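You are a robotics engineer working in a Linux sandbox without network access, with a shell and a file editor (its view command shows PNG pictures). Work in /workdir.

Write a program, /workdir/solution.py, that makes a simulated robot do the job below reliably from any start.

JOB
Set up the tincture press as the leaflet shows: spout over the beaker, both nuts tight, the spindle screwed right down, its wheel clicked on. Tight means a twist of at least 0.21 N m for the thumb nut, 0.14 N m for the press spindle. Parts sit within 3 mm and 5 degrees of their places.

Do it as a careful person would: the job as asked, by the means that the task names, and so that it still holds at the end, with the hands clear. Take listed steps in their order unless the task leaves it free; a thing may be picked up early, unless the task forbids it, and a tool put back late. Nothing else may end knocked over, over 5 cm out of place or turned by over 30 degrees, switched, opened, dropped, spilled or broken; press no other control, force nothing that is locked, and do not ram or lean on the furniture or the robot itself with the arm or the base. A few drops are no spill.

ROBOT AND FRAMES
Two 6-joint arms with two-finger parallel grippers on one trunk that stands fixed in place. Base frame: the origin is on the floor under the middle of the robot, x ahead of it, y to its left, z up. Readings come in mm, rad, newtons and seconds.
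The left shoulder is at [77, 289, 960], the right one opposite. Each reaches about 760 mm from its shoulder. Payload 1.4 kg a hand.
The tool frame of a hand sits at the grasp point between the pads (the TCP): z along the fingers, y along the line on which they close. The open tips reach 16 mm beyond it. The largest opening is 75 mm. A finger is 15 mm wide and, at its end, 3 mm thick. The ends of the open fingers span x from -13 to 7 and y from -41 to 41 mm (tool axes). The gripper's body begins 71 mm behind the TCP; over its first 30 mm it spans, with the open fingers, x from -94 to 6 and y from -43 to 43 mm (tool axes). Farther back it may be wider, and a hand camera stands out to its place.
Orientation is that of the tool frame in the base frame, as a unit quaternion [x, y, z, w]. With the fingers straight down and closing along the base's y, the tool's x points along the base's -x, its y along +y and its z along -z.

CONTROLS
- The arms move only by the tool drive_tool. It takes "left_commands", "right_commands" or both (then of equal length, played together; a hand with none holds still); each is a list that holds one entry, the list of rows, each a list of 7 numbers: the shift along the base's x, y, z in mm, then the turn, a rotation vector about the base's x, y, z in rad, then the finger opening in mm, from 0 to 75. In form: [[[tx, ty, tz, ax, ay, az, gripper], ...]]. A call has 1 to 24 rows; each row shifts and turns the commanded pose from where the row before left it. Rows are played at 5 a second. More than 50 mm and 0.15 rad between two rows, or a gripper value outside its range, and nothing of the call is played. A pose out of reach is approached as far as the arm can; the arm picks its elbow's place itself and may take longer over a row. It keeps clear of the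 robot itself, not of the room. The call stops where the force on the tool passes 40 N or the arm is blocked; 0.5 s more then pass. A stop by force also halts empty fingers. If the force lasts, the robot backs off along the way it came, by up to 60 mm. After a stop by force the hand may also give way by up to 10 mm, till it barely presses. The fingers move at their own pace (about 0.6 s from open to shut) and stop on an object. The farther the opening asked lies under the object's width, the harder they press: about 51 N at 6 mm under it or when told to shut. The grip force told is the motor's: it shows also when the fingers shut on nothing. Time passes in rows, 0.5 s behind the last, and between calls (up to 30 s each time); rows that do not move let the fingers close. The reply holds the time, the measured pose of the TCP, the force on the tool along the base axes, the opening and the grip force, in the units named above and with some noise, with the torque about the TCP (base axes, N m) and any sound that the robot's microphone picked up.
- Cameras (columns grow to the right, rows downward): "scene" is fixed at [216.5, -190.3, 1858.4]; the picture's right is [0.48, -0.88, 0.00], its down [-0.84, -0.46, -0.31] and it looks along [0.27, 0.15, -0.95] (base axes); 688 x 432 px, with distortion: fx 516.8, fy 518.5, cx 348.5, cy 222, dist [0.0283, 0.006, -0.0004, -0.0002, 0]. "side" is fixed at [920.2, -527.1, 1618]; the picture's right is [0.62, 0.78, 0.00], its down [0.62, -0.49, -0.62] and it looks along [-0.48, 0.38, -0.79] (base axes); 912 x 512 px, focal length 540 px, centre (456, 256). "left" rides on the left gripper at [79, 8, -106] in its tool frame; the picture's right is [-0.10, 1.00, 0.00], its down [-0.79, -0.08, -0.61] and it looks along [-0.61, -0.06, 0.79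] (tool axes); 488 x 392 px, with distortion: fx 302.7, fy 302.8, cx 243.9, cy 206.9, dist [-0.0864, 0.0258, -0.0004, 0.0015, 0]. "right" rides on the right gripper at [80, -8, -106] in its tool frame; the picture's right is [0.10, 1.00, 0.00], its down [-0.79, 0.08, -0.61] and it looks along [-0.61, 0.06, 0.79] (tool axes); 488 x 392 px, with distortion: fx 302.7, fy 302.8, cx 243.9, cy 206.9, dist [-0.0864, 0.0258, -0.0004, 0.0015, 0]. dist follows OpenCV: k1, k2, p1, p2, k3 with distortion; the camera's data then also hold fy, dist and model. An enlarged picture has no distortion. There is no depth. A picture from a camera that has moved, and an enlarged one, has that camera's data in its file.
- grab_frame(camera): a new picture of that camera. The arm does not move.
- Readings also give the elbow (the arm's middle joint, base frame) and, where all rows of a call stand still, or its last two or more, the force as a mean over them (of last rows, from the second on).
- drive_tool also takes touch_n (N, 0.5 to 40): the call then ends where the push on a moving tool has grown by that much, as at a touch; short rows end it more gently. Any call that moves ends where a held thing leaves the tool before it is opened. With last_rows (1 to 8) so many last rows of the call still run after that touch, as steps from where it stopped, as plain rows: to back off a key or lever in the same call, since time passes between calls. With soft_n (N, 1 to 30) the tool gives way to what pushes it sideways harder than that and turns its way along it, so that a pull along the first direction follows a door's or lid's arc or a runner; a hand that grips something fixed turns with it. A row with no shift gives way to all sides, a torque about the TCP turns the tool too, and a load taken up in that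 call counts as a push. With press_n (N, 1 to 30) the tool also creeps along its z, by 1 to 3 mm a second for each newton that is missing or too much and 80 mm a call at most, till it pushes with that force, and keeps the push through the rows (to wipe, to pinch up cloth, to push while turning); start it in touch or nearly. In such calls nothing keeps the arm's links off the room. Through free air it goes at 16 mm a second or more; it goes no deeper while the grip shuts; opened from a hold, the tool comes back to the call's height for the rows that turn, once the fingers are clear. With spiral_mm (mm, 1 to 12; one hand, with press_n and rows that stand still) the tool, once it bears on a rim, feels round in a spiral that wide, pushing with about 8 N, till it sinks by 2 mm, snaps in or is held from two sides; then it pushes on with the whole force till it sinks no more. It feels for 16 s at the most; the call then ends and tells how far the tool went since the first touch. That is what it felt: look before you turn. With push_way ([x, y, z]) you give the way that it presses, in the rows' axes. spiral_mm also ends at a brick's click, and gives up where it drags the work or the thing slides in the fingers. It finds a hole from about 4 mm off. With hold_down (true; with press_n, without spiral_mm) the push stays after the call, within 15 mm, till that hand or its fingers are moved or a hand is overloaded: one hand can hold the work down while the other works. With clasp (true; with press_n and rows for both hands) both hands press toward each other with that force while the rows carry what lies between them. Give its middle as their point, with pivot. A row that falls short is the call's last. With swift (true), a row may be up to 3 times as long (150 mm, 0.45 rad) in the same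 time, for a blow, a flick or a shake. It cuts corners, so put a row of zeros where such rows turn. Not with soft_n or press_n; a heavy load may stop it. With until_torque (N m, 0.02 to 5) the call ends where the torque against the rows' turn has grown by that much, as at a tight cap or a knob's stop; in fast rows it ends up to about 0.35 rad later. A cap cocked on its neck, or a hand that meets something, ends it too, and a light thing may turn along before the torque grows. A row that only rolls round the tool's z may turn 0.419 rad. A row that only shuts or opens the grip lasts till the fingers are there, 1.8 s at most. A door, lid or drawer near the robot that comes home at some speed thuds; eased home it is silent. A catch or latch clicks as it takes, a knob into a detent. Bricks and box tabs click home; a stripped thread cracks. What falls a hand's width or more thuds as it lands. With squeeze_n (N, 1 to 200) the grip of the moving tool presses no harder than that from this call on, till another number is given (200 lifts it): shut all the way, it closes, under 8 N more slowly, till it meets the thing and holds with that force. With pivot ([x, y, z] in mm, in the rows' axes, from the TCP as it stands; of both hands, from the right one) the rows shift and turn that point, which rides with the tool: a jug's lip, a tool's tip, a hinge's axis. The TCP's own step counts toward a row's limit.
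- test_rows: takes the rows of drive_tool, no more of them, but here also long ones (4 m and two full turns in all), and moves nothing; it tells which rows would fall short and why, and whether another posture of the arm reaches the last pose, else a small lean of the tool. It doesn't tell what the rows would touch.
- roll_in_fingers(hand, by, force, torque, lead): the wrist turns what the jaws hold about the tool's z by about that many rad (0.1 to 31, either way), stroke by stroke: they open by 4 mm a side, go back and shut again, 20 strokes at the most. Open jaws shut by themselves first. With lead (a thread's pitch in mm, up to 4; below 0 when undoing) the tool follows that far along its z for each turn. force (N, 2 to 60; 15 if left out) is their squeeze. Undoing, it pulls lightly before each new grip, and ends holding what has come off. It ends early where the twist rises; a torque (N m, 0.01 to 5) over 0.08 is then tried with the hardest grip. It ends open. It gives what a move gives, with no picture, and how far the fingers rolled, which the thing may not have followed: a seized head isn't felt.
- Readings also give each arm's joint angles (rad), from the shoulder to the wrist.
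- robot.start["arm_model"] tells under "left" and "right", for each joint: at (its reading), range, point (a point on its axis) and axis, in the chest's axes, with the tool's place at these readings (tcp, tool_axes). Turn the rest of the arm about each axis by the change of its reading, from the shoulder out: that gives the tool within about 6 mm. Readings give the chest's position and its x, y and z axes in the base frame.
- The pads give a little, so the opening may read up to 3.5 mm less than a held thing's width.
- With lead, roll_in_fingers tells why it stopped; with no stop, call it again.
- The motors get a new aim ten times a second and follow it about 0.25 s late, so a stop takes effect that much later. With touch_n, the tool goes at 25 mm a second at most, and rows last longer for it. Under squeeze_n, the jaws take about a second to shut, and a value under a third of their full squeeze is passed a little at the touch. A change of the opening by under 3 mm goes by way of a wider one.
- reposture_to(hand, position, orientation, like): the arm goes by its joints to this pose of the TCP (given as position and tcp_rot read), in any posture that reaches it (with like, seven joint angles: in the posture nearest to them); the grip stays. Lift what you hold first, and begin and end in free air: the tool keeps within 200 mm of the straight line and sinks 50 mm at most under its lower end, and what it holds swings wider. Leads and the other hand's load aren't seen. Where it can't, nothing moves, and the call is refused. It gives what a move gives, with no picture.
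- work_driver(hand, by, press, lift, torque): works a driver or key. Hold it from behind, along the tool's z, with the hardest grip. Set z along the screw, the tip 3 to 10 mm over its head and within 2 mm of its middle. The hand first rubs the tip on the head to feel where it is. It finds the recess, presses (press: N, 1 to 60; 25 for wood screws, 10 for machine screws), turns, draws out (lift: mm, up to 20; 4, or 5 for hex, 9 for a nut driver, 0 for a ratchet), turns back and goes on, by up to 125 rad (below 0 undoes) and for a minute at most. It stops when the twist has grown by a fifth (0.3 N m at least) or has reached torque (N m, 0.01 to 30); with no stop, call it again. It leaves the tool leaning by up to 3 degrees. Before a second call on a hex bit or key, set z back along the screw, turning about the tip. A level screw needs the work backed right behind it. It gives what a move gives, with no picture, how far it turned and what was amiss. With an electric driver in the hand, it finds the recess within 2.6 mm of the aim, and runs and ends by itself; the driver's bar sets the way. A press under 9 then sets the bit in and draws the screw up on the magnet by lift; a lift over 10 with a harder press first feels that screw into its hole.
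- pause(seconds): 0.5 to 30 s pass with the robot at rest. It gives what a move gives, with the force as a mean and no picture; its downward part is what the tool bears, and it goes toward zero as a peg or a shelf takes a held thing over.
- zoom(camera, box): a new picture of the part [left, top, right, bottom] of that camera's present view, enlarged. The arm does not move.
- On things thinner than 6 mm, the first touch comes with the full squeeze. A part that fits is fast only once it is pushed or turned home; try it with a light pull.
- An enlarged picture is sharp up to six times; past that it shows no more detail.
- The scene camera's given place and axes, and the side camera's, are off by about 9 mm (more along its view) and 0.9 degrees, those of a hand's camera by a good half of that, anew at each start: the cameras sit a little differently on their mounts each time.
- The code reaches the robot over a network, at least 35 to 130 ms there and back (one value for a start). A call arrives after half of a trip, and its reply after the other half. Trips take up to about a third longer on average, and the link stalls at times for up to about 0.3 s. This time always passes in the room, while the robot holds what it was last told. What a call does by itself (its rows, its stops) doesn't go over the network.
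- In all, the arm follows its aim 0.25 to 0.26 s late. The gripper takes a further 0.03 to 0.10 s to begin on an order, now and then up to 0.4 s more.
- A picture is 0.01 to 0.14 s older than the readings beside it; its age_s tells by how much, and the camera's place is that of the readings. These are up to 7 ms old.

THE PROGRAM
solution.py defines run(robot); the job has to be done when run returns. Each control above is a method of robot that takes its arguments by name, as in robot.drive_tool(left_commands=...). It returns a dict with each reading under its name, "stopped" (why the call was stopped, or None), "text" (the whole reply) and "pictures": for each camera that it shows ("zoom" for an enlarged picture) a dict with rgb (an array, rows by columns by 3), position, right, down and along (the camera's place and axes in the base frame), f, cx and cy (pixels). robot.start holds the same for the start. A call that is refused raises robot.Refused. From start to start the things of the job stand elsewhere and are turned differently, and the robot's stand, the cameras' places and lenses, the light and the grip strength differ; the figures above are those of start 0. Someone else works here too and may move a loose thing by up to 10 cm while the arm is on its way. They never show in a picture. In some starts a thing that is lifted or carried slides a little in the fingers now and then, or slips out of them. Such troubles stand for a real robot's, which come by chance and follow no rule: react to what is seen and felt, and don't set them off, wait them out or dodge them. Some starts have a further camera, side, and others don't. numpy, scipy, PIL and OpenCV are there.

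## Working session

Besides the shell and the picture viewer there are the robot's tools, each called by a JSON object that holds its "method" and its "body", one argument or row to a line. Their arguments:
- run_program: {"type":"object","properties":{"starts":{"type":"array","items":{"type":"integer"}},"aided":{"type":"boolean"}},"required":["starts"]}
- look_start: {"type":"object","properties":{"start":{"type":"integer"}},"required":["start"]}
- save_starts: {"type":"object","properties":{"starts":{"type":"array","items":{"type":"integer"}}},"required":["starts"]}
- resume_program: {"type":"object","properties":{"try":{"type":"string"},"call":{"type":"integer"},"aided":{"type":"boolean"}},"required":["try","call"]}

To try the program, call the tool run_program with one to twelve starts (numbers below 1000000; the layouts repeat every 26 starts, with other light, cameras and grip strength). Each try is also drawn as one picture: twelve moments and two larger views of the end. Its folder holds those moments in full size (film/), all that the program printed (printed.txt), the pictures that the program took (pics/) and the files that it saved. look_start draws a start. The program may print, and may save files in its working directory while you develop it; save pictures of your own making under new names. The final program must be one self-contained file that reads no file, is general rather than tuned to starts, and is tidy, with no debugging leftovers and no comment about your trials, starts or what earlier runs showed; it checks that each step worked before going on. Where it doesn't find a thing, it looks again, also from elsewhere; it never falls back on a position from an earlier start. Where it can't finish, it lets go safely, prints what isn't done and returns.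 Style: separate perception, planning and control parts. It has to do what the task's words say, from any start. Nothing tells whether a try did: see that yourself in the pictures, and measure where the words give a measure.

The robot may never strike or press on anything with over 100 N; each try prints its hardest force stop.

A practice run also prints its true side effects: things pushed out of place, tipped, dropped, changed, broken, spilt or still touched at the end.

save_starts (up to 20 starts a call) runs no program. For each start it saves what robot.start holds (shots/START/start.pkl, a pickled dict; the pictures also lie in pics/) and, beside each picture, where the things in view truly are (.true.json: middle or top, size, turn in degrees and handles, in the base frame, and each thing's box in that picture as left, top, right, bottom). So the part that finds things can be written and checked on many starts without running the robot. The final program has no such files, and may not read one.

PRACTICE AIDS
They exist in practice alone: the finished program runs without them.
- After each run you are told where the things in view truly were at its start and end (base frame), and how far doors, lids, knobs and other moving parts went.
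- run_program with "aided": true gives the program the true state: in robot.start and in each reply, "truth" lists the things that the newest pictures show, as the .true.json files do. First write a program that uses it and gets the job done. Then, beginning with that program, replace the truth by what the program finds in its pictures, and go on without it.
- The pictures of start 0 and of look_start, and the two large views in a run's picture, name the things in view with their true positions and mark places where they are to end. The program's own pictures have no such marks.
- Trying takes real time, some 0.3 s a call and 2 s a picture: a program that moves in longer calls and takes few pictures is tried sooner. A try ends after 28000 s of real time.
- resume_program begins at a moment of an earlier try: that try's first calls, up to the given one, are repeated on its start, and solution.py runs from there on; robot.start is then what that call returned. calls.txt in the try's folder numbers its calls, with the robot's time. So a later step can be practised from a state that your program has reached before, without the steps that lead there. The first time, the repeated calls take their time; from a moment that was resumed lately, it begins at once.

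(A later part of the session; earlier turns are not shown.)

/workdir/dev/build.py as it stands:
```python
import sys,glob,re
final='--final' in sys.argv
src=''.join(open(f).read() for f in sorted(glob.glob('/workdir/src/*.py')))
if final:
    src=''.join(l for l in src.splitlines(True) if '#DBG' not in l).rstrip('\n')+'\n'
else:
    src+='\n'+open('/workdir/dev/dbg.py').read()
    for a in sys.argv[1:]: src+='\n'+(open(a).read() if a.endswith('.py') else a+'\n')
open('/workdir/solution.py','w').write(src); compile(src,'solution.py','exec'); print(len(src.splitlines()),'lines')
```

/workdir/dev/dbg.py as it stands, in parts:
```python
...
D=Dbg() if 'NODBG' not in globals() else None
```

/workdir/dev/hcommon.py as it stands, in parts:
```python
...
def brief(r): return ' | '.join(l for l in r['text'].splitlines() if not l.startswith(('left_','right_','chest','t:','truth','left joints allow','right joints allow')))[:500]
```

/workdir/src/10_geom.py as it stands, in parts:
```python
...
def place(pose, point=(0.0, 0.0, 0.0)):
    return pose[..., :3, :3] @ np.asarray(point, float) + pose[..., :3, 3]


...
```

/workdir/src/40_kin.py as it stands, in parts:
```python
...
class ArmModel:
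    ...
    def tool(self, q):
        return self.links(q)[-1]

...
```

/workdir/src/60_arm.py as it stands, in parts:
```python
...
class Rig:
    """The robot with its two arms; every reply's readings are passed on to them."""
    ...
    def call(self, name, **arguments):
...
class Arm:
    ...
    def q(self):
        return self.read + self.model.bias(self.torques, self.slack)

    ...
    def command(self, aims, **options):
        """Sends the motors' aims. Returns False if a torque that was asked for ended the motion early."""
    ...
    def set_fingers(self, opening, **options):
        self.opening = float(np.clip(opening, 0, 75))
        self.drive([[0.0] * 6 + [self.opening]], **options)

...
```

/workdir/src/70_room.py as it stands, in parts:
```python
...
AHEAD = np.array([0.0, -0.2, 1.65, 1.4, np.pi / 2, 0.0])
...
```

```bash
cd /workdir; head -c 29000 src/50_plan.py
```

```text
# ======================================================================================
# Planning: clearance, paths, grasps
# ======================================================================================

TRUNK = Thing('trunk', np.eye(4))
TRUNK_HULLS = [box_corners(*TRUNK.shape.boxes[0]), box_corners((-95, -35, 850), (-25, 35, 1520)),
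               box_corners((-70, -75, 1440), (40, 75, 1520))]
FAR = 50.0


def clearance(things, centres, radii, floor_grace=0.0):
    """Least gap (FAR at most) between each set of balls and the things or the table."""
    radii = np.broadcast_to(radii, centres.shape[:-1])
    gaps = centres[..., 2] - radii - TABLE + floor_grace
    for thing in things:
        near = norm(centres - thing.middle, axis=-1) < thing.shape.radius + radii + FAR
        if near.any():
            gap = thing.shape.distance(apply(inverse(thing.pose), centres[near])) - radii[near]
            gaps[near] = np.minimum(gaps[near], gap + floor_grace * (thing.kind == 'board'))
    return np.minimum(gaps.min(-1), FAR)


def arm_clearance(model, q, things, opening, load=None, floor_grace=0.0):
    """Clearance of the hand, the forearm and a load (a thing in tool axes) for an array of joint angles."""
    balls = hand_balls(opening)
    if load is not None:
        points = apply(load.pose, load.shape.creases(8.0)[0])
        balls = np.vstack([balls, np.c_[points, np.ones(len(points))]])
    centres, radii = model.balls(q)
    centres = np.concatenate([apply(model.tool(q), balls[:, :3]), centres], -2)
    return clearance(things, centres, np.r_[balls[:, 3], radii], floor_grace)


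JOINT_SWEEP = np.array([450.0, 450.0, 350.0, 250.0, 200.0, 110.0])


def sweep(a, b):
    """A measure of the way between two postures, roughly in mm."""
    return norm((a - b) * JOINT_SWEEP, axis=-1)


def via_postures(model, start, goal):
    """Postures over, between and behind two others, through which a path may lead."""
    vias = []
    for q in (start, (start + goal) / 2, goal):
        tool = model.tool(q)
        inward = (place(model.root) - place(tool)) * [1, 1, 0]
        for rise, pull in itertools.product((0, 30, 60, 110, 170, 240), (0, 50, 120)):
            vias.append(model.joints(shift(*(rise * UP + pull * inward / norm(inward))) @ tool))
        for rise, back in itertools.product((0, 40), (40, 90)):
            vias.append(model.joints(shift(z=rise) @ tool @ shift(z=-back)))
        for posture in ((-0.2, 1.7, 1.3), (0.1, 1.2, 1.2), (-0.5, 1.6, 1.3), (-0.2, 1.3, 1.0)):
            vias.append(np.r_[q[0], posture, np.pi / 2, q[5]])
    vias = np.array(vias)
    return vias[model.room(vias) > 0.03]


def plan_path(model, start, goal, gap_of, margin):
    """Joint angles to pass on the way to goal, so that gap_of stays over margin, or failing that over less."""
    ends = np.array([start, goal])
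    end_places, end_gaps = place(model.tool(ends)), gap_of(ends)
    nodes = np.vstack([ends, via_postures(model, start, goal)])
    lengths = sweep(nodes[:, None], nodes) + 30

    @cache
    def kept(first, last):
        """The margin that the straight way between two nodes keeps; near the two ends less is asked."""
        a, b = nodes[first], nodes[last]
        q = a + (b - a) * np.linspace(0, 1, 2 + int(sweep(a, b) / 14))[:, None]
        away = norm(place(model.tool(q))[:, None] - end_places, axis=-1)
        gaps = gap_of(q)
        return gaps[gaps < (end_gaps - 2 + 0.2 * np.maximum(away - 15, 0)).min(1)].min(initial=FAR)

    if kept(0, 1) >= margin:
        return [goal]
    node_gaps = gap_of(nodes)
    for least in (margin, margin * 0.6, 8.0, 4.0):
        usable = {1, *np.flatnonzero(node_gaps >= min(least, end_gaps.min() + 3))}
        queue, done = [(0.0, 0.0, 0, ())], set()
        while queue:
            _, length, node, route = heapq.heappop(queue)
            if node in done or (route and kept(route[-1], node) < least):
                continue
            if node == 1:
                return list(nodes[[*route[1:], 1]])
            done.add(node)
            for other in usable - done:
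                total = length + lengths[node, other]
                heapq.heappush(queue, (total + lengths[other, 1] * (other != 1), total, other, (*route, node)))
    raise Setback('there is no free way for the arm')


def view_postures(model, target, things):
    """Free postures in which the hand's camera has a point in view, over the fingers."""
    away = target - place(model.root)
    yaw, roll, tilt, distance = np.random.default_rng(0).uniform((-1.5, -0.5, -0.2, 230), (1.5, 0.5, 1.1, 380),
                                                                 (3000, 4)).T
    tools = spin('z', np.arctan2(-away[1], -away[0]) + yaw) @ spin('x', roll) @ spin('y', np.pi + tilt)
    tools[:, :3, 3] = target - place(tools @ model.mount @ shift(0, -0.3 * distance, distance))
    q = model.joints(tools)
    q = q[model.room(q) > 0.12][:300]
    return q[arm_clearance(model, q, things, 75) >= FAR - 5] if len(q) else q


def plan_view(models, target, things):
    """(side, posture) for the steepest look at a point on the table from not too near; or None."""
    views = [(side, q) for side, model in models.items() for q in view_postures(model, target, things)]

    def steepness(view):
        line = place(models[view[0]].tool(view[1]) @ models[view[0]].mount) - target
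        return line[2] / norm(line) + norm(line) / 2000

    return max(views, key=steepness, default=None)


def plan_base_views(model, base, things, count):
    """Postures from which to look at the base, chosen so that they tell the most about the arm's errors."""
    q = view_postures(model, place(base @ SIGHT_POINT), things)
    if not len(q):
        return []
    load, slack = model.load(q), np.random.default_rng(0).choice([-1.0, 1.0], q.shape)
    seen = q, load, slack, inverse(model.tool(q + model.bias(load, slack)) @ model.mount) @ base
    columns = [sighting_errors(model.with_error(model.error + 0.01 * step), base, *seen) for step in FITTED]
    columns += [sighting_errors(model, base @ step, *seen) for step in (shift(x=0.25), shift(y=0.25), spin('z', 0.001))]
    jacobians = np.stack(columns, -1) * 100
    gains = np.swapaxes(jacobians, 1, 2) @ jacobians
    known, chosen = np.eye(len(columns)), []
    for _ in range(min(count, len(q))):
        chosen.append(np.linalg.slogdet(known + gains)[1].argmax())
        known += gains[chosen[-1]]
    return list(q[chosen])


class Grip:
    """A way to hold a part: the tool's poses in the part's frame (alike by symmetry), and the width held."""

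    def __init__(self, tools, width, cost):
        self.tools, self.width, self.cost = tools, width, cost


def symmetries(kind):
    return yaws({'pan': 1, 'bar': 2, 'wheel': WHEEL_TIPS}.get(kind, 24))


def pinch(depth, tilt):
    """The tool over a frame whose y is the closing line, with the pads' middle at depth below it."""
    return shift(z=-depth) @ spin('y', np.pi + tilt) @ shift(0.42 * depth - 2, 0, depth - FINGERTIP)


# For round parts: width, upper end of the zone to be held, and depth of the pads' middle below that.
ROUND_GRIPS = {'beaker': (44, 42, 8), 'strainer': (47, 23, 4), 'basket': (58, 56, 8), 'pouch': (47, 44, 7),
               'ram': (21.6, 34, 8), 'sleeve': (19.8, 54, 9), 'nut': (29.6, 16, 5.5), 'spindle': (27.4, 56.8, 5.5),
               'wheel': (55.6, 27.5, 10)}
TILTS = 0, 12, 24, 34, 45, -15, -30
FAR_TILTS = TILTS + (-45, -58)
ALL_TILTS = FAR_TILTS + (55, 65, -70) + tuple(sign * tilt for tilt in range(80, 181, 14) for sign in (1, -1))


@cache
def grips(kind, tilts=TILTS):
    """The ways to hold a part that the hand's shape allows, with the hand at these tilts (degrees) to it."""
    if kind in ROUND_GRIPS:
        width, top, depth = ROUND_GRIPS[kind]
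        sites = [(shift(z=top), depth, width, 0.0)]
    elif kind == 'bar':
        sites = [(shift(z=BAR_TOP), 5.5, 30, 0.0), (shift(z=BAR_TOP), 3.5, 30, 5.0)]
    else:
        sites = [(shift(0, -56, 22.2) @ spin('z', turn), 6, 18.6, 0.0) for turn in (np.pi / 2, -np.pi / 2)]
        sites += [(spin('z', np.radians(where)) @ shift(0, 41.25, 23) @ spin('z', turn), 5, 1.5, 2.0)
                  for where in (-105, -90, -75, -15, 0, 15, 75, 90, 105) for turn in (0, np.pi)]
    found = []
    for (site, depth, width, cost), tilt in itertools.product(sites, np.radians(tilts)):
        tool = site @ pinch(depth - 1.3 * (width < 5 and tilt < -0.3), tilt)
        balls = hand_balls(width + 10)
        if (SHAPES[kind].distance(apply(tool, balls[:, :3])) - balls[:, 3]).min() > 1:
            found.append(Grip(symmetries(kind) @ tool, width, cost))
    if kind == 'bar' and tilts != TILTS:
        found += [Grip(symmetries(kind) @ bush_pinch(turn, tilt), 26, 8.0)
                  for turn in np.radians((60, 90, 120)) for tilt in np.radians((-20, -35, -48))]
    return found


def bush_pinch(turn, tilt):
    """The tool with the front corners of its fingertips down on the bar, on either side of the bush."""
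    return shift(z=BAR_TOP + 1) @ spin('z', turn) @ spin('y', np.pi + tilt) @ shift(-4.5, 0, 0.5 - FINGERTIP)


# With its elbow bent less than this, the arm is stiff and clumsy.
SUPPLE_ELBOW = 1.0


def stance_costs(model, tools, things, opening, backs, strict=True):
    """Cost of bringing the tool to each pose along a straight way (infinite where it can't be done).

    backs holds the shift from each pose to the beginning of its way. A strict plan keeps some room
    in hand for what is measured later.
    """
    backs = np.broadcast_to(backs, tools[:, :3, 3].shape)
    q = model.joints(np.stack([shift(*(backs * part).T) @ tools for part in (0, 0.25, 0.55, 1)], 1))
    room = model.room(q).min(1)
    costs = np.full(len(tools), np.inf)
    ok = room > (0.05 if strict else 0.015)
    if ok.any():
        gap = arm_clearance(model, q[ok], things, opening, floor_grace=4.0).min(1)
        elbow, swing, roll = q[ok, 0][:, [2, 4, 5]].T
        posture = (25 * np.maximum(0.2 - room[ok], 0) + 8 * np.maximum(SUPPLE_ELBOW - elbow, 0)
                   + 0.3 * roll ** 2 + (swing - np.pi / 2) ** 2)
        costs[ok] = np.where(gap > (1.5 if strict else -1), posture + 30 / np.maximum(gap, 1), np.inf)
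    return costs


class Pick:
    """A grasp on a part where it stands: the tool in the part's frame, the way back from it, the opening."""

    def __init__(self, grip, tool, back, opening, cost):
        self.grip, self.tool, self.back, self.opening, self.cost = grip, tool, back, opening, cost


def best_pick(model, part, grip, things, near=None):
    """The cheapest way to take the part with this grip, if possible turned like the tool pose near; or None."""
    tools, best = part.pose @ grip.tools, None
    detours = 0.0 if near is None else 12 * norm(as_vector(inverse(near) @ tools)[:, :3], axis=1)
    upward, axial = np.tile(UP, (len(tools), 1)), -tools[:, :3, 2]
    for way, way_cost in ((upward, 0.0), (axial, 0.5)):
        backs = way * 45 / np.maximum(way[:, 2:], 0.6)
        for spare, spare_cost in ((18, 0.0), (9, 4.0)):
            opening = min(grip.width + spare, 75.0)
            costs = stance_costs(model, tools, things, opening, backs, near is None) + way_cost + spare_cost + detours
            k = costs.argmin()
            if costs[k] < (best.cost if best else np.inf):
                best = Pick(grip, grip.tools[k], backs[k], opening, costs[k])
            if best and best.cost < way_cost + 6:
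                return best
    return best


RELEASE_SPARE = 9.0


def best_put(model, kind, tool_in_part, width, goal, rise, things, strict=True):
    """The cheapest of the part's like poses at goal, reached from rise mm above: (cost, pose)."""
    poses = goal @ symmetries(kind)
    costs = stance_costs(model, poses @ tool_in_part, things, min(width + RELEASE_SPARE, 75), rise * UP, strict)
    return costs.min(), poses[costs.argmin()]


def best_stroke(model, tool_in_part, width, goal, rise, things):
    """The longest clockwise turn that the hand can give a part at goal: (pose at its beginning, angle)."""
    step = 2 * np.pi / 48
    poses = goal @ spin('z', -step * np.arange(48))
    free = stance_costs(model, poses @ tool_in_part, things, min(width + RELEASE_SPARE, 75), rise * UP) < np.inf
    free &= model.joints(poses @ tool_in_part)[:, 2] > SUPPLE_ELBOW - 0.1
    lengths = [np.argmin(np.r_[np.roll(free, -first), False]) for first in range(48)]
    first, length = int(np.argmax(lengths)), max(lengths) - 1
    spare = max(0, length - 24) // 2
    return poses[(first + spare) % 48], max(0, min(length, 24)) * step


class Step:
    """One part's place on the base, and how it gets there.

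    entry: how far above its seat the part meets what it goes into; release: how far above its seat
    it is let go; torque and pitch: what makes it tight and its thread, if it is screwed.
    """

    def __init__(self, name, kind, seat, entry, release=0.0, torque=0.0, pitch=0.0):
        self.name, self.kind, self.seat = name, kind, shift(*seat)
        self.entry, self.release, self.torque, self.pitch = entry, release, torque, pitch


STEPS = [Step('beaker in its ring', 'beaker', (0, RING_Y, BEAKER_SEAT), 3.5),
         Step('strainer on the beaker', 'strainer', (0, RING_Y, 41.4), 14.6),
         Step('pan on the pedestal', 'pan', (0, POST_Y, PAN_SEAT), 5),
         Step('basket in the pan', 'basket', (0, POST_Y, 80), 10),
         Step('pouch in the basket', 'pouch', (0, POST_Y, 80), 56, release=31),
         Step('ram on the pouch', 'ram', (0, POST_Y, 124), 12),
         Step('first sleeve on its post', 'sleeve', (POST_X, POST_Y, SHOULDER), POST_TOP - SHOULDER),
         Step('second sleeve on its post', 'sleeve', (-POST_X, POST_Y, SHOULDER), POST_TOP - SHOULDER),
         Step('bar on the posts', 'bar', (0, POST_Y, BAR_SEAT), POST_TOP - BAR_SEAT),
         Step('first nut tight', 'nut', (POST_X, POST_Y, BAR_SEAT + BAR_TOP), 11.4, torque=0.21, pitch=1.5),
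         Step('second nut tight', 'nut', (-POST_X, POST_Y, BAR_SEAT + BAR_TOP), 11.4, torque=0.21, pitch=1.5),
         Step('spindle screwed down', 'spindle', (0, POST_Y, 158), 24.8, torque=0.14, pitch=4.0),
         Step('wheel clicked on', 'wheel', (0, POST_Y, 214.8), 10.2)]
HOVER = 12.0


def put_at(model, step, seat, tool_in_part, width, things, strict=True):
    """How the hand can do a step with this hold on the part: (cost, pose of the seated part, stroke's angle)."""
    goal, rise = shift(z=step.release) @ seat, step.entry - step.release + HOVER
    if step.torque:
        pose, stroke = best_stroke(model, tool_in_part, width, goal, rise, things)
        return (20 / stroke if stroke > (1.2 if strict else 0.8) else np.inf), pose, stroke
    cost, pose = best_put(model, step.kind, tool_in_part, width, goal, rise, things, strict)
    return cost, shift(z=-step.release) @ pose, 0.0


def finishing_grips(models, step, seat, things):
    """(cost, side, grip) for each way in which an arm can do a step."""
    found = []
    for (side, model), grip in itertools.product(models.items(), grips(step.kind)):
        cost = put_at(model, step, seat, grip.tools[0], grip.width, things)[0]
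        if cost < np.inf:
            found.append((cost + grip.cost + tilt_cost(grip.tools[0]), side, grip))
    return cheapest_first(found)


def cheapest_first(entries):
    return sorted(entries, key=lambda entry: entry[0])


def cheapest_pick(models, part, choices, things):
    """Of the choices (cost, side, grip), the one that is cheapest with its pick: (cost, side, pick) or None."""
    best = None
    for cost, side, grip in choices:
        if best and cost + 0.6 >= best[0]:
            break
        pick = best_pick(models[side], part, grip, things)
        if pick and (best is None or cost + pick.cost < best[0]):
            best = cost + pick.cost, side, pick
    return best


FOOTPRINTS = {'bar': [(x, 0, 21) for x in range(-66, 67, 22)], 'pan': [(0, 0, 42), (0, -54, 16)]}


def free_places(part, things):
    """Level places on and between the boards with room for the part, as poses, and the gap round each."""
    usual = part.shape.spread if upright(part) else part.shape.radius
    circles = np.array(FOOTPRINTS.get(part.kind, [(0, 0, usual)]), float)
    turns = yaws(1 if part.shape.symmetric else 12, 2 * np.pi / len(symmetries(part.kind)))
    frame = workplace(things)
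    poses = (shift(*grid(frame, (-420, -150), (420, 250), 15).T)[:, None] @ turns).reshape(-1, 4, 4)
    centres, radii = apply(poses, circles * [1, 1, 0]), circles[:, 2]
    level = (abs(apply(inverse(frame), centres)[..., :2] - [0, 50]) + radii[:, None] < [440, 210]).all((1, 2))
    for board in (thing for thing in things if thing.kind == 'board'):
        inside = ([125, 160] - abs(apply(inverse(board.pose), centres)[..., :2])).min(-1)
        poses[inside[:, 0] > 0, 2, 3] = BOARD_TOP
        level &= (inside > 0.7 * radii + 6).all(1) | (inside < -radii - 12).all(1)
    poses, centres = poses[level], centres[level]
    others = [thing for thing in things if thing.kind != 'board']
    gaps = np.min([clearance(others, centres + height * UP, radii, 1e3) for height in (12, 40)], 0)
    return poses[gaps > 14], gaps[gaps > 14]


def possible_picks(models, part, tilts, things):
    """(cost, side, pick) for each way in which an arm can take the part where it is."""
    picks = [(side, best_pick(model, part, grip, things))
             for side, model in models.items() for grip in grips(part.kind, tilts)]
    return cheapest_first((pick.cost + pick.grip.cost + tilt_cost(part.pose @ pick.tool), side, pick)
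                          for side, pick in picks if pick)


def tilt_cost(tool):
    return 3 * (np.pi - lean(tool)) ** 2 + (tool[..., 2, 0] < -0.01)


def handy_places(models, sides, part, things, allowed=None):
    """(cost, pose) for places to set a part down within easy reach of these arms: the best first, each unlike."""
    poses, gaps = free_places(part, things)
    spots = place(poses)
    costs = 100 / gaps + norm(spots - part.middle, axis=1) / 400
    for side in sides:
        costs += (np.maximum(abs(norm((spots - place(models[side].root))[:, :2], axis=1) - 380) - 60, 0) / 60) ** 2
    if allowed and len(spots):
        costs[~allowed(spots)] = np.inf
    while costs.min(initial=np.inf) < np.inf:
        k = costs.argmin()
        yield costs[k], poses[k]
        costs[(norm(spots - spots[k], axis=1) < 50) & (abs(wrap(heading(poses) - heading(poses[k]))) < 0.1)] = np.inf


class Transfer:
    """Taking a part that has the pose start with a pick, and setting it down in the pose end."""

    def __init__(self, cost, side, pick, start, end):
        self.cost, self.side, self.pick, self.start, self.end = cost, side, pick, start, end


def transfers(models, part, picks, sides, things, allowed=None):
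    """Ways to set the part down upright where it is handy for these arms, the likeliest first."""
    tries = 20 if part.shape.symmetric else 120
    for _, (price, pose) in zip(range(tries), handy_places(models, sides, part, things, allowed)):
        cost, side, pick = cheapest_first(
            (cost + best_put(models[side], part.kind, pick.tool, pick.grip.width, pose, 20, things)[0], side, pick)
            for cost, side, pick in picks)[0]
        if cost < np.inf:
            yield Transfer(cost + price, side, pick, part.pose, pose)


def plan_regrasp(models, part, finishers, things, allowed=None, hops=2):
    """The first of up to so many transfers after which a finishing grip can take the part; or None."""
    picks, ways, stages = possible_picks(models, part, FAR_TILTS, things), [], []
    for picker, finisher in itertools.product(models, models):
        own = [entry for entry in picks if entry[1] == picker]
        if own and any(entry[1] == finisher for entry in finishers):
            enough = len(ways) + (2 if part.shape.symmetric else 6)
            for way in transfers(models, part, own, (picker, finisher), things, allowed):
                second = cheapest_pick(models, Thing(part.kind, way.end), finishers, things)
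                (ways if second else stages).append(way)
                way.cost += second[0] if second else 0
                if len(ways) == enough:
                    break
    if not ways and hops > 1:
        stages = sorted(stages, key=lambda way: way.cost)[:12]
        return next((way for way in stages if plan_regrasp(models, Thing(part.kind, way.end), finishers, things,
                                                           allowed, hops - 1)), None)
    return min(ways, key=lambda way: way.cost, default=None)


def turning_transfers(models, part, picks, angle, things):
    """Ways to set a part down so that it leans by angle, the cheapest first."""
    ways = []
    poses = resting_poses(part.kind, angle, yaws(24))
    poses = np.concatenate([poses, poses @ spin('z', np.pi)])
    for side, model in models.items():
        for _, (price, spot) in zip(range(3), handy_places(models, [side], part, things)):
            for cost, _, pick in (entry for entry in picks if entry[1] == side):
                tools = spot @ poses @ pick.grip.tools[0]
                costs = stance_costs(model, tools, things, min(pick.grip.width + RELEASE_SPARE, 75), 20 * UP)
                costs += cost + price + tilt_cost(tools)
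                ways += [Transfer(costs[k], side, pick, part.pose, spot @ poses[k])
                         for k in np.flatnonzero(costs < np.inf)]
    return sorted(ways, key=lambda way: way.cost)


def plan_righting(models, part, things, hops=2):
    """A transfer after which a fallen part is more upright, or lies so that it can be made so; or None.

    A squat part may be let go still leaning a little: it falls flat by itself.
    """
    variants = [part, reversed_part(part)] if part.kind in REVERSIBLE else [part]
    picks = [possible_picks(models, variant, ALL_TILTS, things) for variant in variants]
    present = lean(levelled(part))
    leeways = (0, 10, 20) if part.shape.height < 1.5 * part.shape.spread else (0,)

    def ways_to(angle):
        return sorted((way for variant, own in zip(variants, picks)
                       for way in turning_transfers(models, variant, own, angle, things)), key=lambda way: way.cost)

    for target, leeway in itertools.product(np.radians(RESTS[part.kind]), np.radians(leeways)):
        if target < present - 0.1 and (ways := ways_to(target + leeway)):
            return ways[0]
    tried = []
    for way in ways_to(present) if hops > 1 else ():
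        if len(tried) < 14 and all(norm(as_vector(inverse(pose) @ way.end) / ([0.6] * 3 + [90] * 3)) > 1
                                   for pose in tried):
            tried.append(way.end)
            if plan_righting(models, Thing(part.kind, way.end), things, hops - 1):
                return way
    return None


# ======================================================================================
# Planning: a better place for the base
# ======================================================================================

# Points of the base, and how far from a shoulder they may be for the hand to work there at ease.
WORK_POINTS = np.array([(POST_X, POST_Y, 0), (-POST_X, POST_Y, 0), (0, POST_Y, 0), (0, RING_Y, 0)])
EASY_REACH = np.array([435, 435, 405, 480])
PLATE_OUTLINE = np.array([(x, y, 6) for x in np.linspace(-88, 88, 9) for y in np.linspace(-69, 69, 7)
                          if abs(x) == 88 or abs(y) == 69])
TRAILING_LENGTH, NEAREST_TO_EDGE = 250.0, -200.0
POST_GRIP_HEIGHT, POST_OPENING = 82.0, 45.0


def awkwardness(models, base):
    """How far outside easy reach the work on a base with this pose lies."""
    points = apply(base, WORK_POINTS)
    radii = np.array([norm((points - place(model.root))[..., :2], axis=-1) for model in models.values()])
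    return (((np.maximum(radii - EASY_REACH, 0) + np.maximum(270 - radii, 0)) / 30) ** 2).min(0).sum(-1)


def trail(base, post, way, count=8):
    """The base's poses while one of its posts is pulled along a straight way: it swings in behind that post."""
    poses = [base]
    for _ in range(count):
        point = place(poses[-1], post)
        lead = (point - place(poses[-1])) * [1, 1, 0]
        turn = np.cross(lead / norm(lead), way / count) / TRAILING_LENGTH
        poses.append(shift(*way / count) @ turned_about(point, turn) @ poses[-1])
    return np.array(poses)


def plate_gaps(poses, thing):
    """The gap between a thing and the base's plate in each of the poses."""
    if thing.shape.radius > 150:
        points = apply(inverse(thing.pose) @ poses, PLATE_OUTLINE).reshape(-1, 3)
        return thing.shape.distance(points).reshape(len(poses), -1).min(1)
    beyond = abs(apply(inverse(poses) @ thing.pose, thing.shape.skin[::4])[..., :2]) - [88, 69]
    return norm(np.maximum(beyond, 0), axis=-1).min(1)


def clear_of_plate(poses, margin, spots):
    beyond = abs(apply(inverse(poses), spots)[..., :2]) - [88, 69]
    return norm(np.maximum(beyond, 0), axis=-1).min(0) > margin


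class Pull:
    """A way to drag the base: the tool's pose at a post, its shift, poses that the base may take, parts in its way."""

    def __init__(self, side, tool, post, way, poses, blockers):
        self.side, self.tool, self.post, self.way, self.poses, self.blockers = side, tool, post, way, poses, blockers
        self.back = -55 * tool[:3, 2] + 10 * UP
        self.end = poses[8] #DBG


def post_holds(models, base, post, way, things):
    """(cost, side, tool) of the best hold on a post for a pull, or None."""
    tools = np.concatenate([shift(*place(base.pose, post) + POST_GRIP_HEIGHT * UP) @ yaws(24)
                            @ spin('y', np.pi + tilt) @ shift(2, 0, -6) for tilt in np.radians((50, 62, -50, -62))])
    holds = []
    for side, model in models.items():
        costs = stance_costs(model, tools, things + [base], POST_OPENING, 10 * UP - 55 * tools[:, :3, 2])
        usable = np.flatnonzero(costs < np.inf)
        for share in (0.5, 1.0) if len(usable) else ():
            costs[usable] += stance_costs(model, shift(*way * share) @ tools[usable], things, POST_OPENING,
                                          (25 * way / norm(way)) if share == 1 else -way / 2)
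        holds.append((costs.min(), side, tools[costs.argmin()]))
    best = cheapest_first(holds)[0]
    return best if best[0] < np.inf else None


def plan_pull(models, base, things, parts):
    """The best pull that makes the base less awkward, or None; the parts may be cleared away for it."""
    fixed = [thing for thing in things if thing not in parts and thing is not base]
    to_workplace, present, pulls = inverse(workplace(things)), awkwardness(models, base.pose), []
    for post, length, turn in itertools.product(WORK_POINTS[:2], range(40, 221, 20), yaws(24)):
        way = length * turn[:3, 0]
        poses = trail(base.pose, post, way)
        cost = awkwardness(models, poses[-1])
        poses = np.concatenate([poses, [shift(*way / 2) @ base.pose, shift(*way) @ base.pose]])
        if cost > 0.7 * present or apply(to_workplace @ poses, PLATE_OUTLINE)[..., 1].min() < NEAREST_TO_EDGE:
            continue
        gaps = np.array([plate_gaps(poses, thing) for thing in fixed if thing.kind in ('board', 'leaflet')])
        if (gaps.min(1) > np.minimum(14, gaps[:, 0] - 2)).all():
            blockers = [part for part in parts if (gap := plate_gaps(poses, part)).min() < min(20, gap[0] - 2)]
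            pulls.append((cost + length / 100 + 1.5 * len(blockers), post, way, poses, blockers))
    best = None
    for attempt, (cost, post, way, poses, blockers) in enumerate(cheapest_first(pulls)):
        if attempt > 60 or (best and cost > best[0] - 1):
            break
        hold = post_holds(models, base, post, way, [thing for thing in things if thing not in (base, *blockers)])
        if hold and (best is None or cost + hold[0] / 4 < best[0]):
            best = cost + hold[0] / 4, Pull(hold[1], hold[2], post, way, poses, blockers)
```

```bash
cd /workdir; cat src/20_vision.py; sed -n 95,205p src/30_survey.py
```

```text
# ======================================================================================
# Perception: pictures and outline fitting
# ======================================================================================

DIRECTIONS = 8


def given_camera_pose(data):
    u, _, vt = np.linalg.svd(np.c_[data['right'], data['down'], data['along']])
    pose = shift(*data['position'])
    pose[:3, :3] = u @ vt
    return pose


class Picture:
    """An undistorted picture with the pose of its camera; a hand's picture also knows the fingers."""

    def __init__(self, rgb, focal, centre, pose, mount=None, opening=0.0):
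        self.rgb, self.focal, self.centre, self.pose = rgb, focal, np.array(centre) - 0.5, pose
        self.mount, self.opening = mount, opening
        self.size = np.array(rgb.shape[1::-1])
        self.blank = np.zeros(rgb.shape[:2], bool)

    @cached_property
    def halved(self):
        half = Picture(cv2.resize(self.rgb, None, fx=0.5, fy=0.5, interpolation=cv2.INTER_AREA), self.focal / 2,
                       (self.centre + 0.5) / 2, self.pose, self.mount, self.opening)
        half.blank = self.blank[::2, ::2][:half.size[1], :half.size[0]]
        return half

    def move_camera(self, move):
        self.pose = self.halved.pose = move @ self.pose

    def blank_out(self, points):
        """Leaves the hull of the points out of account."""
        if ((points - self.eye) @ self.pose[:3, 2]).min() > 20:
            hull = cv2.convexHull(self.pixels(points).clip(-1e4, 1e4).astype(np.int32))
            self.blank = cv2.fillConvexPoly(self.blank.astype(np.uint8), hull, 1) > 0

    def sees(self, thing):
        """Whether nearly all of the thing lies in the picture and outside its blanks."""
        pixels = self.pixels(apply(thing.pose, thing.shape.skin))
        x, y = pixels[self.shows(pixels)].astype(int).T
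        return (~self.blank[y, x]).sum() > 0.85 * len(pixels)

    @property
    def eye(self):
        return self.pose[:3, 3]

    def pixels(self, points):
        local = (points - self.eye) @ self.pose[:3, :3]
        return local[..., :2] / np.maximum(local[..., 2:], 1.0) * self.focal + self.centre

    def shows(self, pixels, border=4):
        return ((pixels > border) & (pixels < self.size - 1 - border)).all(-1)

    def on_level(self, pixels, height):
        """Where the rays through the pixels meet a level plane."""
        flat = (np.asarray(pixels, float) - self.centre) / self.focal
        rays = np.concatenate([flat, np.ones_like(flat[..., :1])], -1) @ self.pose[:3, :3].T
        return self.eye + rays * (height - self.eye[2]) / rays[..., 2:]

    def scale(self, point):
        """Pixels for each mm at a point."""
        return self.focal / max((point - self.eye) @ self.pose[:3, 2], 30.0)

    @cached_property
    def gradients(self):
        """Products (xx, xy, yy) of the colour gradients, in units of a just noticeable edge."""
        image = cv2.GaussianBlur(self.rgb.astype(np.float32), (0, 0), 0.8)
        gx, gy = cv2.Sobel(image, -1, 1, 0, scale=1 / 8), cv2.Sobel(image, -1, 0, 1, scale=1 / 8)
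        level = cv2.GaussianBlur(image.mean(2), (0, 0), 6) + 8
        products = np.dstack([(gx * gx).sum(2), (gx * gy).sum(2), (gy * gy).sum(2)]) / level[..., None]
        products[self.blank] = 0
        grain = np.median((products[::4, ::4, 0] + products[::4, ::4, 2])[~self.blank[::4, ::4]])
        return products / np.float32(0.12 + 4 * grain)

    @cached_property
    def edge_maps(self):
        """For each direction of the normal, how well each pixel lies on such an edge (0 to 1)."""
        xx, xy, yy = cv2.split(self.gradients)
        maps = []
        for angle in np.arange(DIRECTIONS) * np.pi / DIRECTIONS:
            c, s = np.float32(np.cos(angle)), np.float32(np.sin(angle))
            across = c * c * xx + 2 * c * s * xy + s * s * yy
            maps.append(cv2.GaussianBlur(across / (across + 1.5) * (across / (xx + yy + 1e-4)) ** 3, (0, 0), 1.2))
        return maps

    def nearest_edges(self, pixels, normals, width):
        """For each point, the distance along its normal to the best edge nearby, and that edge's weight."""
        steps = np.arange(-int(2.5 * width) - 2, int(2.5 * width) + 3, dtype=np.float32)
        where = (pixels[:, None] + steps[:, None] * normals[:, None]).astype(np.float32)
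        xx, xy, yy = cv2.split(cv2.remap(self.gradients, where[..., 0], where[..., 1], cv2.INTER_LINEAR))
        c, s = normals[:, :1], normals[:, 1:]
        across = np.maximum(c * c * xx + 2 * c * s * xy + s * s * yy, 0)
        strength = np.sqrt(across)
        before, here, after = strength[:, :-2], strength[:, 1:-1], strength[:, 2:]
        peak = (here >= before) & (here > after)
        offset = steps[1:-1] + peak * 0.5 * (before - after) / np.minimum(before - 2 * here + after, -1e-6)
        quality = (across / (across + 1) * (across / (xx + yy + 1e-4)) ** 3)[:, 1:-1]
        weight = peak * quality * np.exp(-0.5 * (offset / width) ** 2)
        best = np.arange(len(pixels)), weight.argmax(1)
        return offset[best], weight[best]


def visible_edges(picture, things, hiders=(), spacing=5.0):
    """Points and directions of those edges of the things that the picture can show."""
    points, tangents = [], []
    for thing in things:
        step = 1.5 ** round(np.log(spacing / picture.scale(place(thing.pose))) / np.log(1.5))
        p, t = thing.shape.outline(place(inverse(thing.pose), picture.eye), step)
        points.append(apply(thing.pose, p))
        tangents.append(t @ thing.pose[:3, :3].T)
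    points, tangents = np.vstack(points), np.vstack(tangents)
    seen = picture.shows(picture.pixels(points))
    for thing in (*things, *hiders):
        back = inverse(thing.pose)
        seen[seen] = ~thing.shape.hides(apply(back, points[seen]), place(back, picture.eye))
    if picture.mount is not None:
        to_tool = picture.mount @ inverse(picture.pose)
        seen &= ~behind_fingers(apply(to_tool, points), picture.mount[:3, 3], picture.opening)
    return points[seen], tangents[seen]


def edge_normals(picture, points, tangents):
    pixels = picture.pixels(points)
    along = picture.pixels(points + 0.1 * tangents) - pixels
    return pixels, along[:, ::-1] * [1, -1] / (norm(along, axis=1, keepdims=True) + 1e-12)


def moved(things, move):
    return [Thing(thing.kind, move @ thing.pose) for thing in things]


def fit(pictures, things, frame, doubt, hiders=(), widths=(6, 4, 2.5, 1.5, 1.2)):
    """The rigid motion that lays the things' edges on those of the pictures, and how well they lie (0 to 1).

    things may also hold a list for each picture. doubt holds the expected size of the three turns
    and three shifts, in the axes of frame.
    """
    prior = np.diag(1 / np.array(doubt, float) ** 2)
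    groups = things if isinstance(things[0], list) else [things] * len(pictures)
    change, to_frame, score = np.eye(4), inverse(frame), 0.0
    for width in widths:
        start = frame @ change @ to_frame
        edges = [(picture, *visible_edges(picture, moved(group, start), hiders))
                 for picture, group in zip(pictures, groups)]
        edges = [entry for entry in edges if len(entry[1]) >= 8]
        if not edges:
            return np.eye(4), 0.0
        for _ in range(3):
            since = frame @ change @ to_frame @ inverse(start)
            matrix, vector, weights = prior.copy(), -prior @ as_vector(change), []
            for picture, points, tangents in edges:
                points = apply(since, points)
                pixels, normals = edge_normals(picture, points, tangents @ since[:3, :3].T)
                offset, weight = picture.nearest_edges(pixels, normals, width)
                slope = np.c_[normals * picture.focal, -((pixels - picture.centre) * normals).sum(1)]
                slope /= ((points - picture.eye) @ picture.pose[:3, 2])[:, None]
                slope = slope @ (to_frame @ picture.pose)[:3, :3].T
                jacobian = np.c_[np.cross(apply(to_frame, points), slope), slope]
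                trust = weight / (2 * width) ** 2
                matrix += jacobian.T @ (jacobian * trust[:, None])
                vector += jacobian.T @ (trust * offset)
                weights.append(weight)
            change = motion(np.linalg.solve(matrix, vector)) @ change
            score = float(np.concatenate(weights).mean())
    return frame @ change @ to_frame, score


def slide_search(picture, things, reach, hiders=(), level=True):
    """The shift (level, or across the view), up to reach mm, under which the edges match best, and that match."""
    points, tangents = visible_edges(picture, things, hiders)
    if len(points) < 8:
        return np.eye(4), 0.0
    middle = points.mean(0)
    span = int(reach * picture.scale(middle)) + 1
    pixels, normals = edge_normals(picture, points, tangents)
    pixels = np.round(pixels).astype(int)
    turns = np.round(np.arctan2(normals[:, 1], normals[:, 0]) / np.pi * DIRECTIONS).astype(int) % DIRECTIONS
    low, high = pixels.min(0) - span, pixels.max(0) + span + 1
    start, stop = np.maximum(low, 0), np.minimum(high, picture.size)
    window = np.zeros((DIRECTIONS, *(high - low)[::-1]), np.float32)
    for k, edge_map in enumerate(picture.edge_maps):
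        window[k, start[1] - low[1]:stop[1] - low[1], start[0] - low[0]:stop[0] - low[0]] = \
            edge_map[start[1]:stop[1], start[0]:stop[0]]
    total = np.zeros((2 * span + 1, 2 * span + 1), np.float32)
    for (x, y), k in zip(pixels - low - span, turns):
        total += window[k, y:y + 2 * span + 1, x:x + 2 * span + 1]
    y, x = np.unravel_index(total.argmax(), total.shape)
    if level:
        offset = picture.on_level(picture.pixels(middle) + [x - span, y - span], middle[2]) - middle
    else:
        offset = picture.pose[:3, :2] @ [x - span, y - span] / picture.scale(middle)
    return shift(*offset), float(total.max()) / len(points)


def refine(picture, thing, doubt=(0.005, 0.005, 0.1, 5, 5, 2), hiders=(), widths=(4, 2.5, 1.5, 1.2)):
    """(score, thing) after fitting it to the picture."""
    move, score = fit([picture], [thing], shift(*thing.middle), doubt, hiders, widths)
    return score, Thing(thing.kind, move @ thing.pose)


def slid(picture, thing, reach, hiders=()):
    """(score, thing) after the level shift that matches best."""
    move, score = slide_search(picture, [thing], reach, hiders)
    return score, Thing(thing.kind, move @ thing.pose)


def best_of(found):
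    return max(found, key=lambda entry: entry[0])


def best_turn(picture, part, hiders):
    """The part, turned about the vertical so that the most of its edges are met; in doubt it is turned least."""
    middle, found = place(part.pose) if part.kind == 'pan' else part.middle, []
    for turn in np.radians(np.arange(-16, 17, 4) if part.kind in ('bar', *REVERSIBLE) else np.arange(-180, 180, 4)):
        score, thing = slid(picture, Thing(part.kind, turned_about(middle, turn * UP) @ part.pose), 6, hiders)
        evidence = (score - 0.1) * len(visible_edges(picture, [thing], hiders)[0])
        found.append((evidence * (1 - 0.03 * min(abs(turn), 1)), thing))
    return best_of(found)[1]


def locate(picture, part, things, reach):
    """(score, thing) of a loose part within reach of its supposed place among the things."""
    hiders = [thing for thing in things if thing.kind != 'board' and norm(thing.middle - part.middle) < 300]
    part = best_of(slid(picture, look, reach, hiders) for look in part.looks)[1]
    if not part.shape.symmetric or abs(part.pose[2, 2]) < 0.7:
        part = best_of(slid(picture, look, 3, hiders) for look in best_turn(picture, part, hiders).looks)[1]
    guesses = [rest(part, things, tipping=False)]
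    if part.kind == 'nut' and abs(part.pose[2, 2]) > 0.7:
        guesses.append(rest(reversed_part(part), things, tipping=False))
    for x, y in ((0, 0), (5, 0), (-5, 0), (0, 5), (0, -5), (9, 0), (-9, 0), (0, 9), (0, -9)):
        pose = rest(Thing(part.kind, shift(x, y) @ part.pose), things)
        if all(norm(as_vector(inverse(other) @ pose) / [0.1, 0.1, 0.1, 99, 99, 4]) > 1 for other in guesses):
            guesses.append(pose)
    found = []
    for pose in guesses:
        thing = slid(picture, Thing(part.kind, pose), 12, hiders)[1]
        score, thing = refine(picture, thing, (0.04, 0.04, 0.1, 4, 4, 2), hiders, (6, 4, 2.5, 1.5, 1.2))
        seen, whole = (len(visible_edges(picture, [thing], others)[0]) for others in (hiders, ()))
        unrest = norm(as_vector(inverse(thing.pose) @ rest(thing, things)) / [0.3, 0.3, 99, 99, 99, 8])
        unlikely = 0.04 * min(unrest, 1) + 0.07 * (thing.pose[2, 2] < -0.7)
        found.append((score * np.sqrt(seen / max(whole, 1)) - unlikely, thing))
    return best_of(found)


def locate_placed(picture, part, hiders, reach=8):
    """(score, thing) of a part that sits on the press, perhaps somewhat askew."""
    guesses = [part] + [moved([look], slide_search(picture, [look], reach, hiders, level=False)[0])[0]
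                        for look in part.looks]
    found = [refine(picture, guess, (0.04, 0.04, 0.06, 1.5, 1.5, 2.5), hiders, (6, 4, 2.5, 1.5, 1.2))
             for guess in guesses]
    return best_of(found) if best_of(found)[0] > found[0][0] + 0.03 else found[0]


def locate_held(picture, part, tool, hiders=(), loose=False):
    """Pose of a part between the fingers, and how well it fits; a loose one may have swung far round the pads."""
    pads = tool @ shift(z=8)
    best = part.pose, 0.0
    for swing, look in [(None, part), *itertools.product((0.0, -0.2, 0.2, -0.45, 0.45) if loose else (0.0,), part.looks)]:
        guess = pads @ spin('y', swing or 0.0) @ inverse(pads) @ look.pose
        if swing is not None:
            guess = slide_search(picture, [Thing(part.kind, guess)], 7, hiders, level=False)[0] @ guess
        move, score = fit([picture], [Thing(part.kind, guess)], pads, (0.03, 0.06, 0.03, 2, 1.5, 2), hiders)
        if score > best[1] + (0.08 if swing else 0.01):
            best = move @ guess, score
    return best


def measure_mount(pictures, openings):
    """The camera's true pose in the tool frame from pictures of its fingers (posed in tool axes), and the match."""
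    mount, mirror = pictures[0].pose, np.diag([1.0, -1.0, 1.0, 1.0])
    fingers = [[Thing('finger', side @ shift(y=opening / 2)) for side in (np.eye(4), mirror)] for opening in openings]
    move, score = fit(pictures, fingers, mount, [0.007] * 3 + [3, 3, 8], widths=(25, 18, 12, 8, 5, 3, 2, 1.5))
    return inverse(move) @ mount, score


    blank = picture.blank.astype(np.uint8)
    for x, y in np.round(picture.pixels(visible_edges(picture, things, spacing=2.0)[0])).astype(int):
        cv2.circle(blank, (int(x), int(y)), 3, 1, -1)
    copy = Picture(picture.rgb, picture.focal, picture.centre + 0.5, picture.pose)
    copy.blank = blank > 0
    for thing in things:
        if thing.kind == 'leaflet':
            copy.blank_out(apply(thing.pose, thing.shape.skin))
    return copy


def colour(picture, thing):
    """Logarithms of red over green, of blue over green and of green within a thing's outline, glare left out."""
    corners = cv2.convexHull(picture.pixels(apply(thing.pose, thing.shape.skin)).astype(np.float32))[:, 0]
    where = corners.mean(0) + np.linspace(0.1, 0.9, 24)[:, None, None] * (corners - corners.mean(0))
    x, y = np.round(where[picture.shows(where)]).astype(int).T
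    pixels = picture.rgb[y, x][~picture.blank[y, x]]
    red, green, blue = np.log(pixels[pixels[:, 1] < 240] + 12.0).T
    return np.median([red - green, blue - green, green], axis=1) if len(green) > max(12, len(pixels) / 2) else None


# Each part's colour as it differs from that of the boards, and how far it varies.
COLOURS = {'beaker': ((-0.06, 0.16, -0.5), (0.05, 0.07, 0.35)), 'strainer': ((-0.07, 0.21, -1.0), (0.06, 0.09, 0.45)),
           'pan': ((-0.11, 0.27, 0.0), (0.06, 0.09, 0.5)), 'basket': ((0.02, 0.07, -1.3), (0.07, 0.11, 0.6)),
           'pouch': ((-0.09, 0.0, 0.25), (0.05, 0.11, 0.25)), 'ram': ((0.15, -0.29, -0.27), (0.06, 0.08, 0.22)),
           'sleeve': ((0.06, 0.12, -1.5), (0.11, 0.13, 0.3)), 'bar': ((-0.33, 0.0, -0.9), (0.11, 0.08, 0.3)),
           'nut': ((0.17, -0.7, -0.3), (0.13, 0.33, 0.5)), 'spindle': ((-0.03, 0.17, -0.35), (0.06, 0.08, 0.35)),
           'wheel': ((1.0, 0.03, -1.25), (0.2, 0.12, 0.35))}
SURE, LIKELY = 0.58, 0.45


def likeness(picture, part, things):
    """What a part's colour adds to the score of its edges."""
    boards = [colour(picture, thing) for thing in things if thing.kind == 'board']
    seen, boards = colour(picture, part), [board for board in boards if board is not None]
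    if seen is None or not boards:
        return -0.05
    usual, scatter = COLOURS[part.kind]
    misfit = (((seen - np.mean(boards, 0) - usual) / scatter) ** 2).sum()
    return -np.clip(0.025 * (misfit - 3), 0, 0.45)


def part_candidates(picture, bare, kind, angle, things, area):
    """(score, thing) for the likeliest places in an area of a part that rests at a lean; bare lacks known edges."""
    round_in_plan = SHAPES[kind].symmetric and abs(np.sin(angle)) < 0.1
    turns = (SHAPES[kind].looks[::2] if round_in_plan else yaws(48, np.pi) if kind == 'bar'
             else yaws(8 if kind == 'pan' else 24))
    turns = shift(z=4) @ resting_poses(kind, angle, turns)
    step = 80 if round_in_plan else 170
    spots = grid(*area, step)
    spots = spots[picture.shows(picture.pixels(spots), -step * picture.scale(spots.mean(0)) / 2)]
    found = []
    for thing in candidates(bare, kind, turns, spots, step / 2 + 3, 12):
        if likeness(picture, thing, things) > -0.3 and not any(overlap(thing, other) for other in things):
            score, thing = locate(picture, thing, things, 4)
            found.append((score + likeness(picture, thing, things), thing))
    return found


def overlap(a, b):
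    """Whether two things as found would fill the same room."""
    if 'board' in (a.kind, b.kind) or norm(a.middle - b.middle) > a.shape.radius + b.shape.radius:
        return False
    hulls = [cv2.convexHull(apply(thing.pose, thing.shape.skin)[:, :2].astype(np.float32)) for thing in (a, b)]
    if 'base' in (a.kind, b.kind) or 'leaflet' in (a.kind, b.kind):
        part, large = (a, b) if a.shape.radius < b.shape.radius else (b, a)
        return np.median(large.shape.distance(apply(inverse(large.pose) @ part.pose, part.shape.skin))) < 0
    return cv2.intersectConvexConvex(*hulls)[0] > 0.3 * min(cv2.contourArea(hull) for hull in hulls)


def find_parts(picture, kinds, things, area, plausible):
    """Looks for loose parts of these kinds among the known things; those that don't stand upright come second."""
    found, rivals, missing = [], [], list(kinds)
    for upright, least in ((True, SURE), (False, LIKELY)):
        bare = without(picture, things + found)
        for kind in dict.fromkeys(missing):
            for angle in np.radians(RESTS[kind][:1] if upright else RESTS[kind]):
                handicap = 0.07 * (angle > 0)
                rivals += [(score - handicap, thing)
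                           for score, thing in part_candidates(picture, bare, kind, angle, things + found, area)
                           if plausible(thing)]
        for score, thing in sorted(rivals, key=lambda entry: -entry[0]):
            if score > least and thing.kind in missing and not any(overlap(thing, other) for other in things + found):
                thing.score = score #DBG
                found.append(thing)
                missing.remove(thing.kind)
    D.rivals = rivals #DBG
    return found


def refind(picture, group, reach, turn):
    """The level motion, up to reach mm and about turn rad, that a rigid group of things has made, and its score."""
    middle = group[0].middle
    guesses = []
    for angle in np.arange(-turn, turn + 0.01, 0.1):
        move = turned_about(middle, angle * UP)
        slide, score = slide_search(picture.halved, moved(group, move), reach)
        guesses.append((score, slide @ move))
    move = best_of(guesses)[1]
    more, score = fit([picture], moved(group, move), shift(*place(move, middle)), (0.001, 0.001, 0.1, 8, 8, 0.5),
                      widths=(8, 6, 4, 2.5, 1.5, 1.2))
    return more @ move, score


def align_camera(picture, things):
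    """The motion of a picture's camera under which it sees the known things where they are."""
    move = slide_search(picture.halved, things, 35)[0]
    more = fit([picture], moved(things, move), picture.pose, [0.015] * 3 + [9] * 3, widths=(10, 8, 6, 4, 2.5, 1.5))[0]
    return inverse(more @ move)
```

```bash
cd /workdir; cat > dev/h9.py <<'EOF'
def run(robot):
    rig=Rig(robot); arm=rig.arms['right']
    def raw(rows,**o):
        r=rig.call('drive_tool',right_commands=[rows],**o); return r
    def rep(q):
        t=arm.nominal.tool(q); t0=D.t; before=arm.read.copy()
        try:
            r=rig.call('reposture_to',hand='right',position=place(t).tolist(),orientation=Rotation.from_matrix(t[:3,:3]).as_quat().tolist(),like=[q[0],q[1],0.0,*q[2:]])
            print('rep',brief(r)[:200],'dt %.1f'%(D.t-t0),'moved',((arm.read-before)*1e3).round(1),'goal-read',((q-arm.read)*1e3).round(1))
        except Setback as e: print('refused',e)
        arm.aim=q.copy()
    def probe():
        a=arm.aim.copy(); d=np.array([.04,.04,.04,.05,.05,.05]); rs=[]
        for s in (1,-1,1,-1):
            arm.command(np.linspace(arm.aim,a+s*d,4)[1:]); arm.command(np.linspace(arm.aim,a,4)[1:]); rs.append(arm.read-a)
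        print('  mid',(np.mean(rs,0)*1e3).round(1),'half',((rs[0]+rs[2]-rs[1]-rs[3])/4*1e3).round(1))
    arm.command(np.linspace(arm.aim,AHEAD+[0,0,-.2,0,0,0],30)[1:]); probe()
    rep(arm.read.copy()); probe()
    rep(arm.read.copy()); probe()
    r=raw([[0.0]*6+[75]]*6,press_n=6,push_way=[0,0,-1]); print(brief(r)[:200]); arm.aim=arm.read.copy(); probe()
    r=raw([[0.0]*6+[75]]*6,press_n=6,push_way=[0,0,-1]); print(brief(r)[:200]); rep(arm.read.copy()); probe()
    rep(arm.read+np.array([.01,-.02,.01,.01,.01,.01])); probe()
    arm.set_fingers(30); rep(arm.read.copy()); print(arm.width); probe()
    arm.set_fingers(0,squeeze_n=20); rep(arm.read.copy()); print(arm.width,D.last['right_finger_force']); probe()
    print(D.last['text'])
EOF
python3 dev/build.py dev/hcommon.py dev/h9.py
```

```text
2758 lines
```

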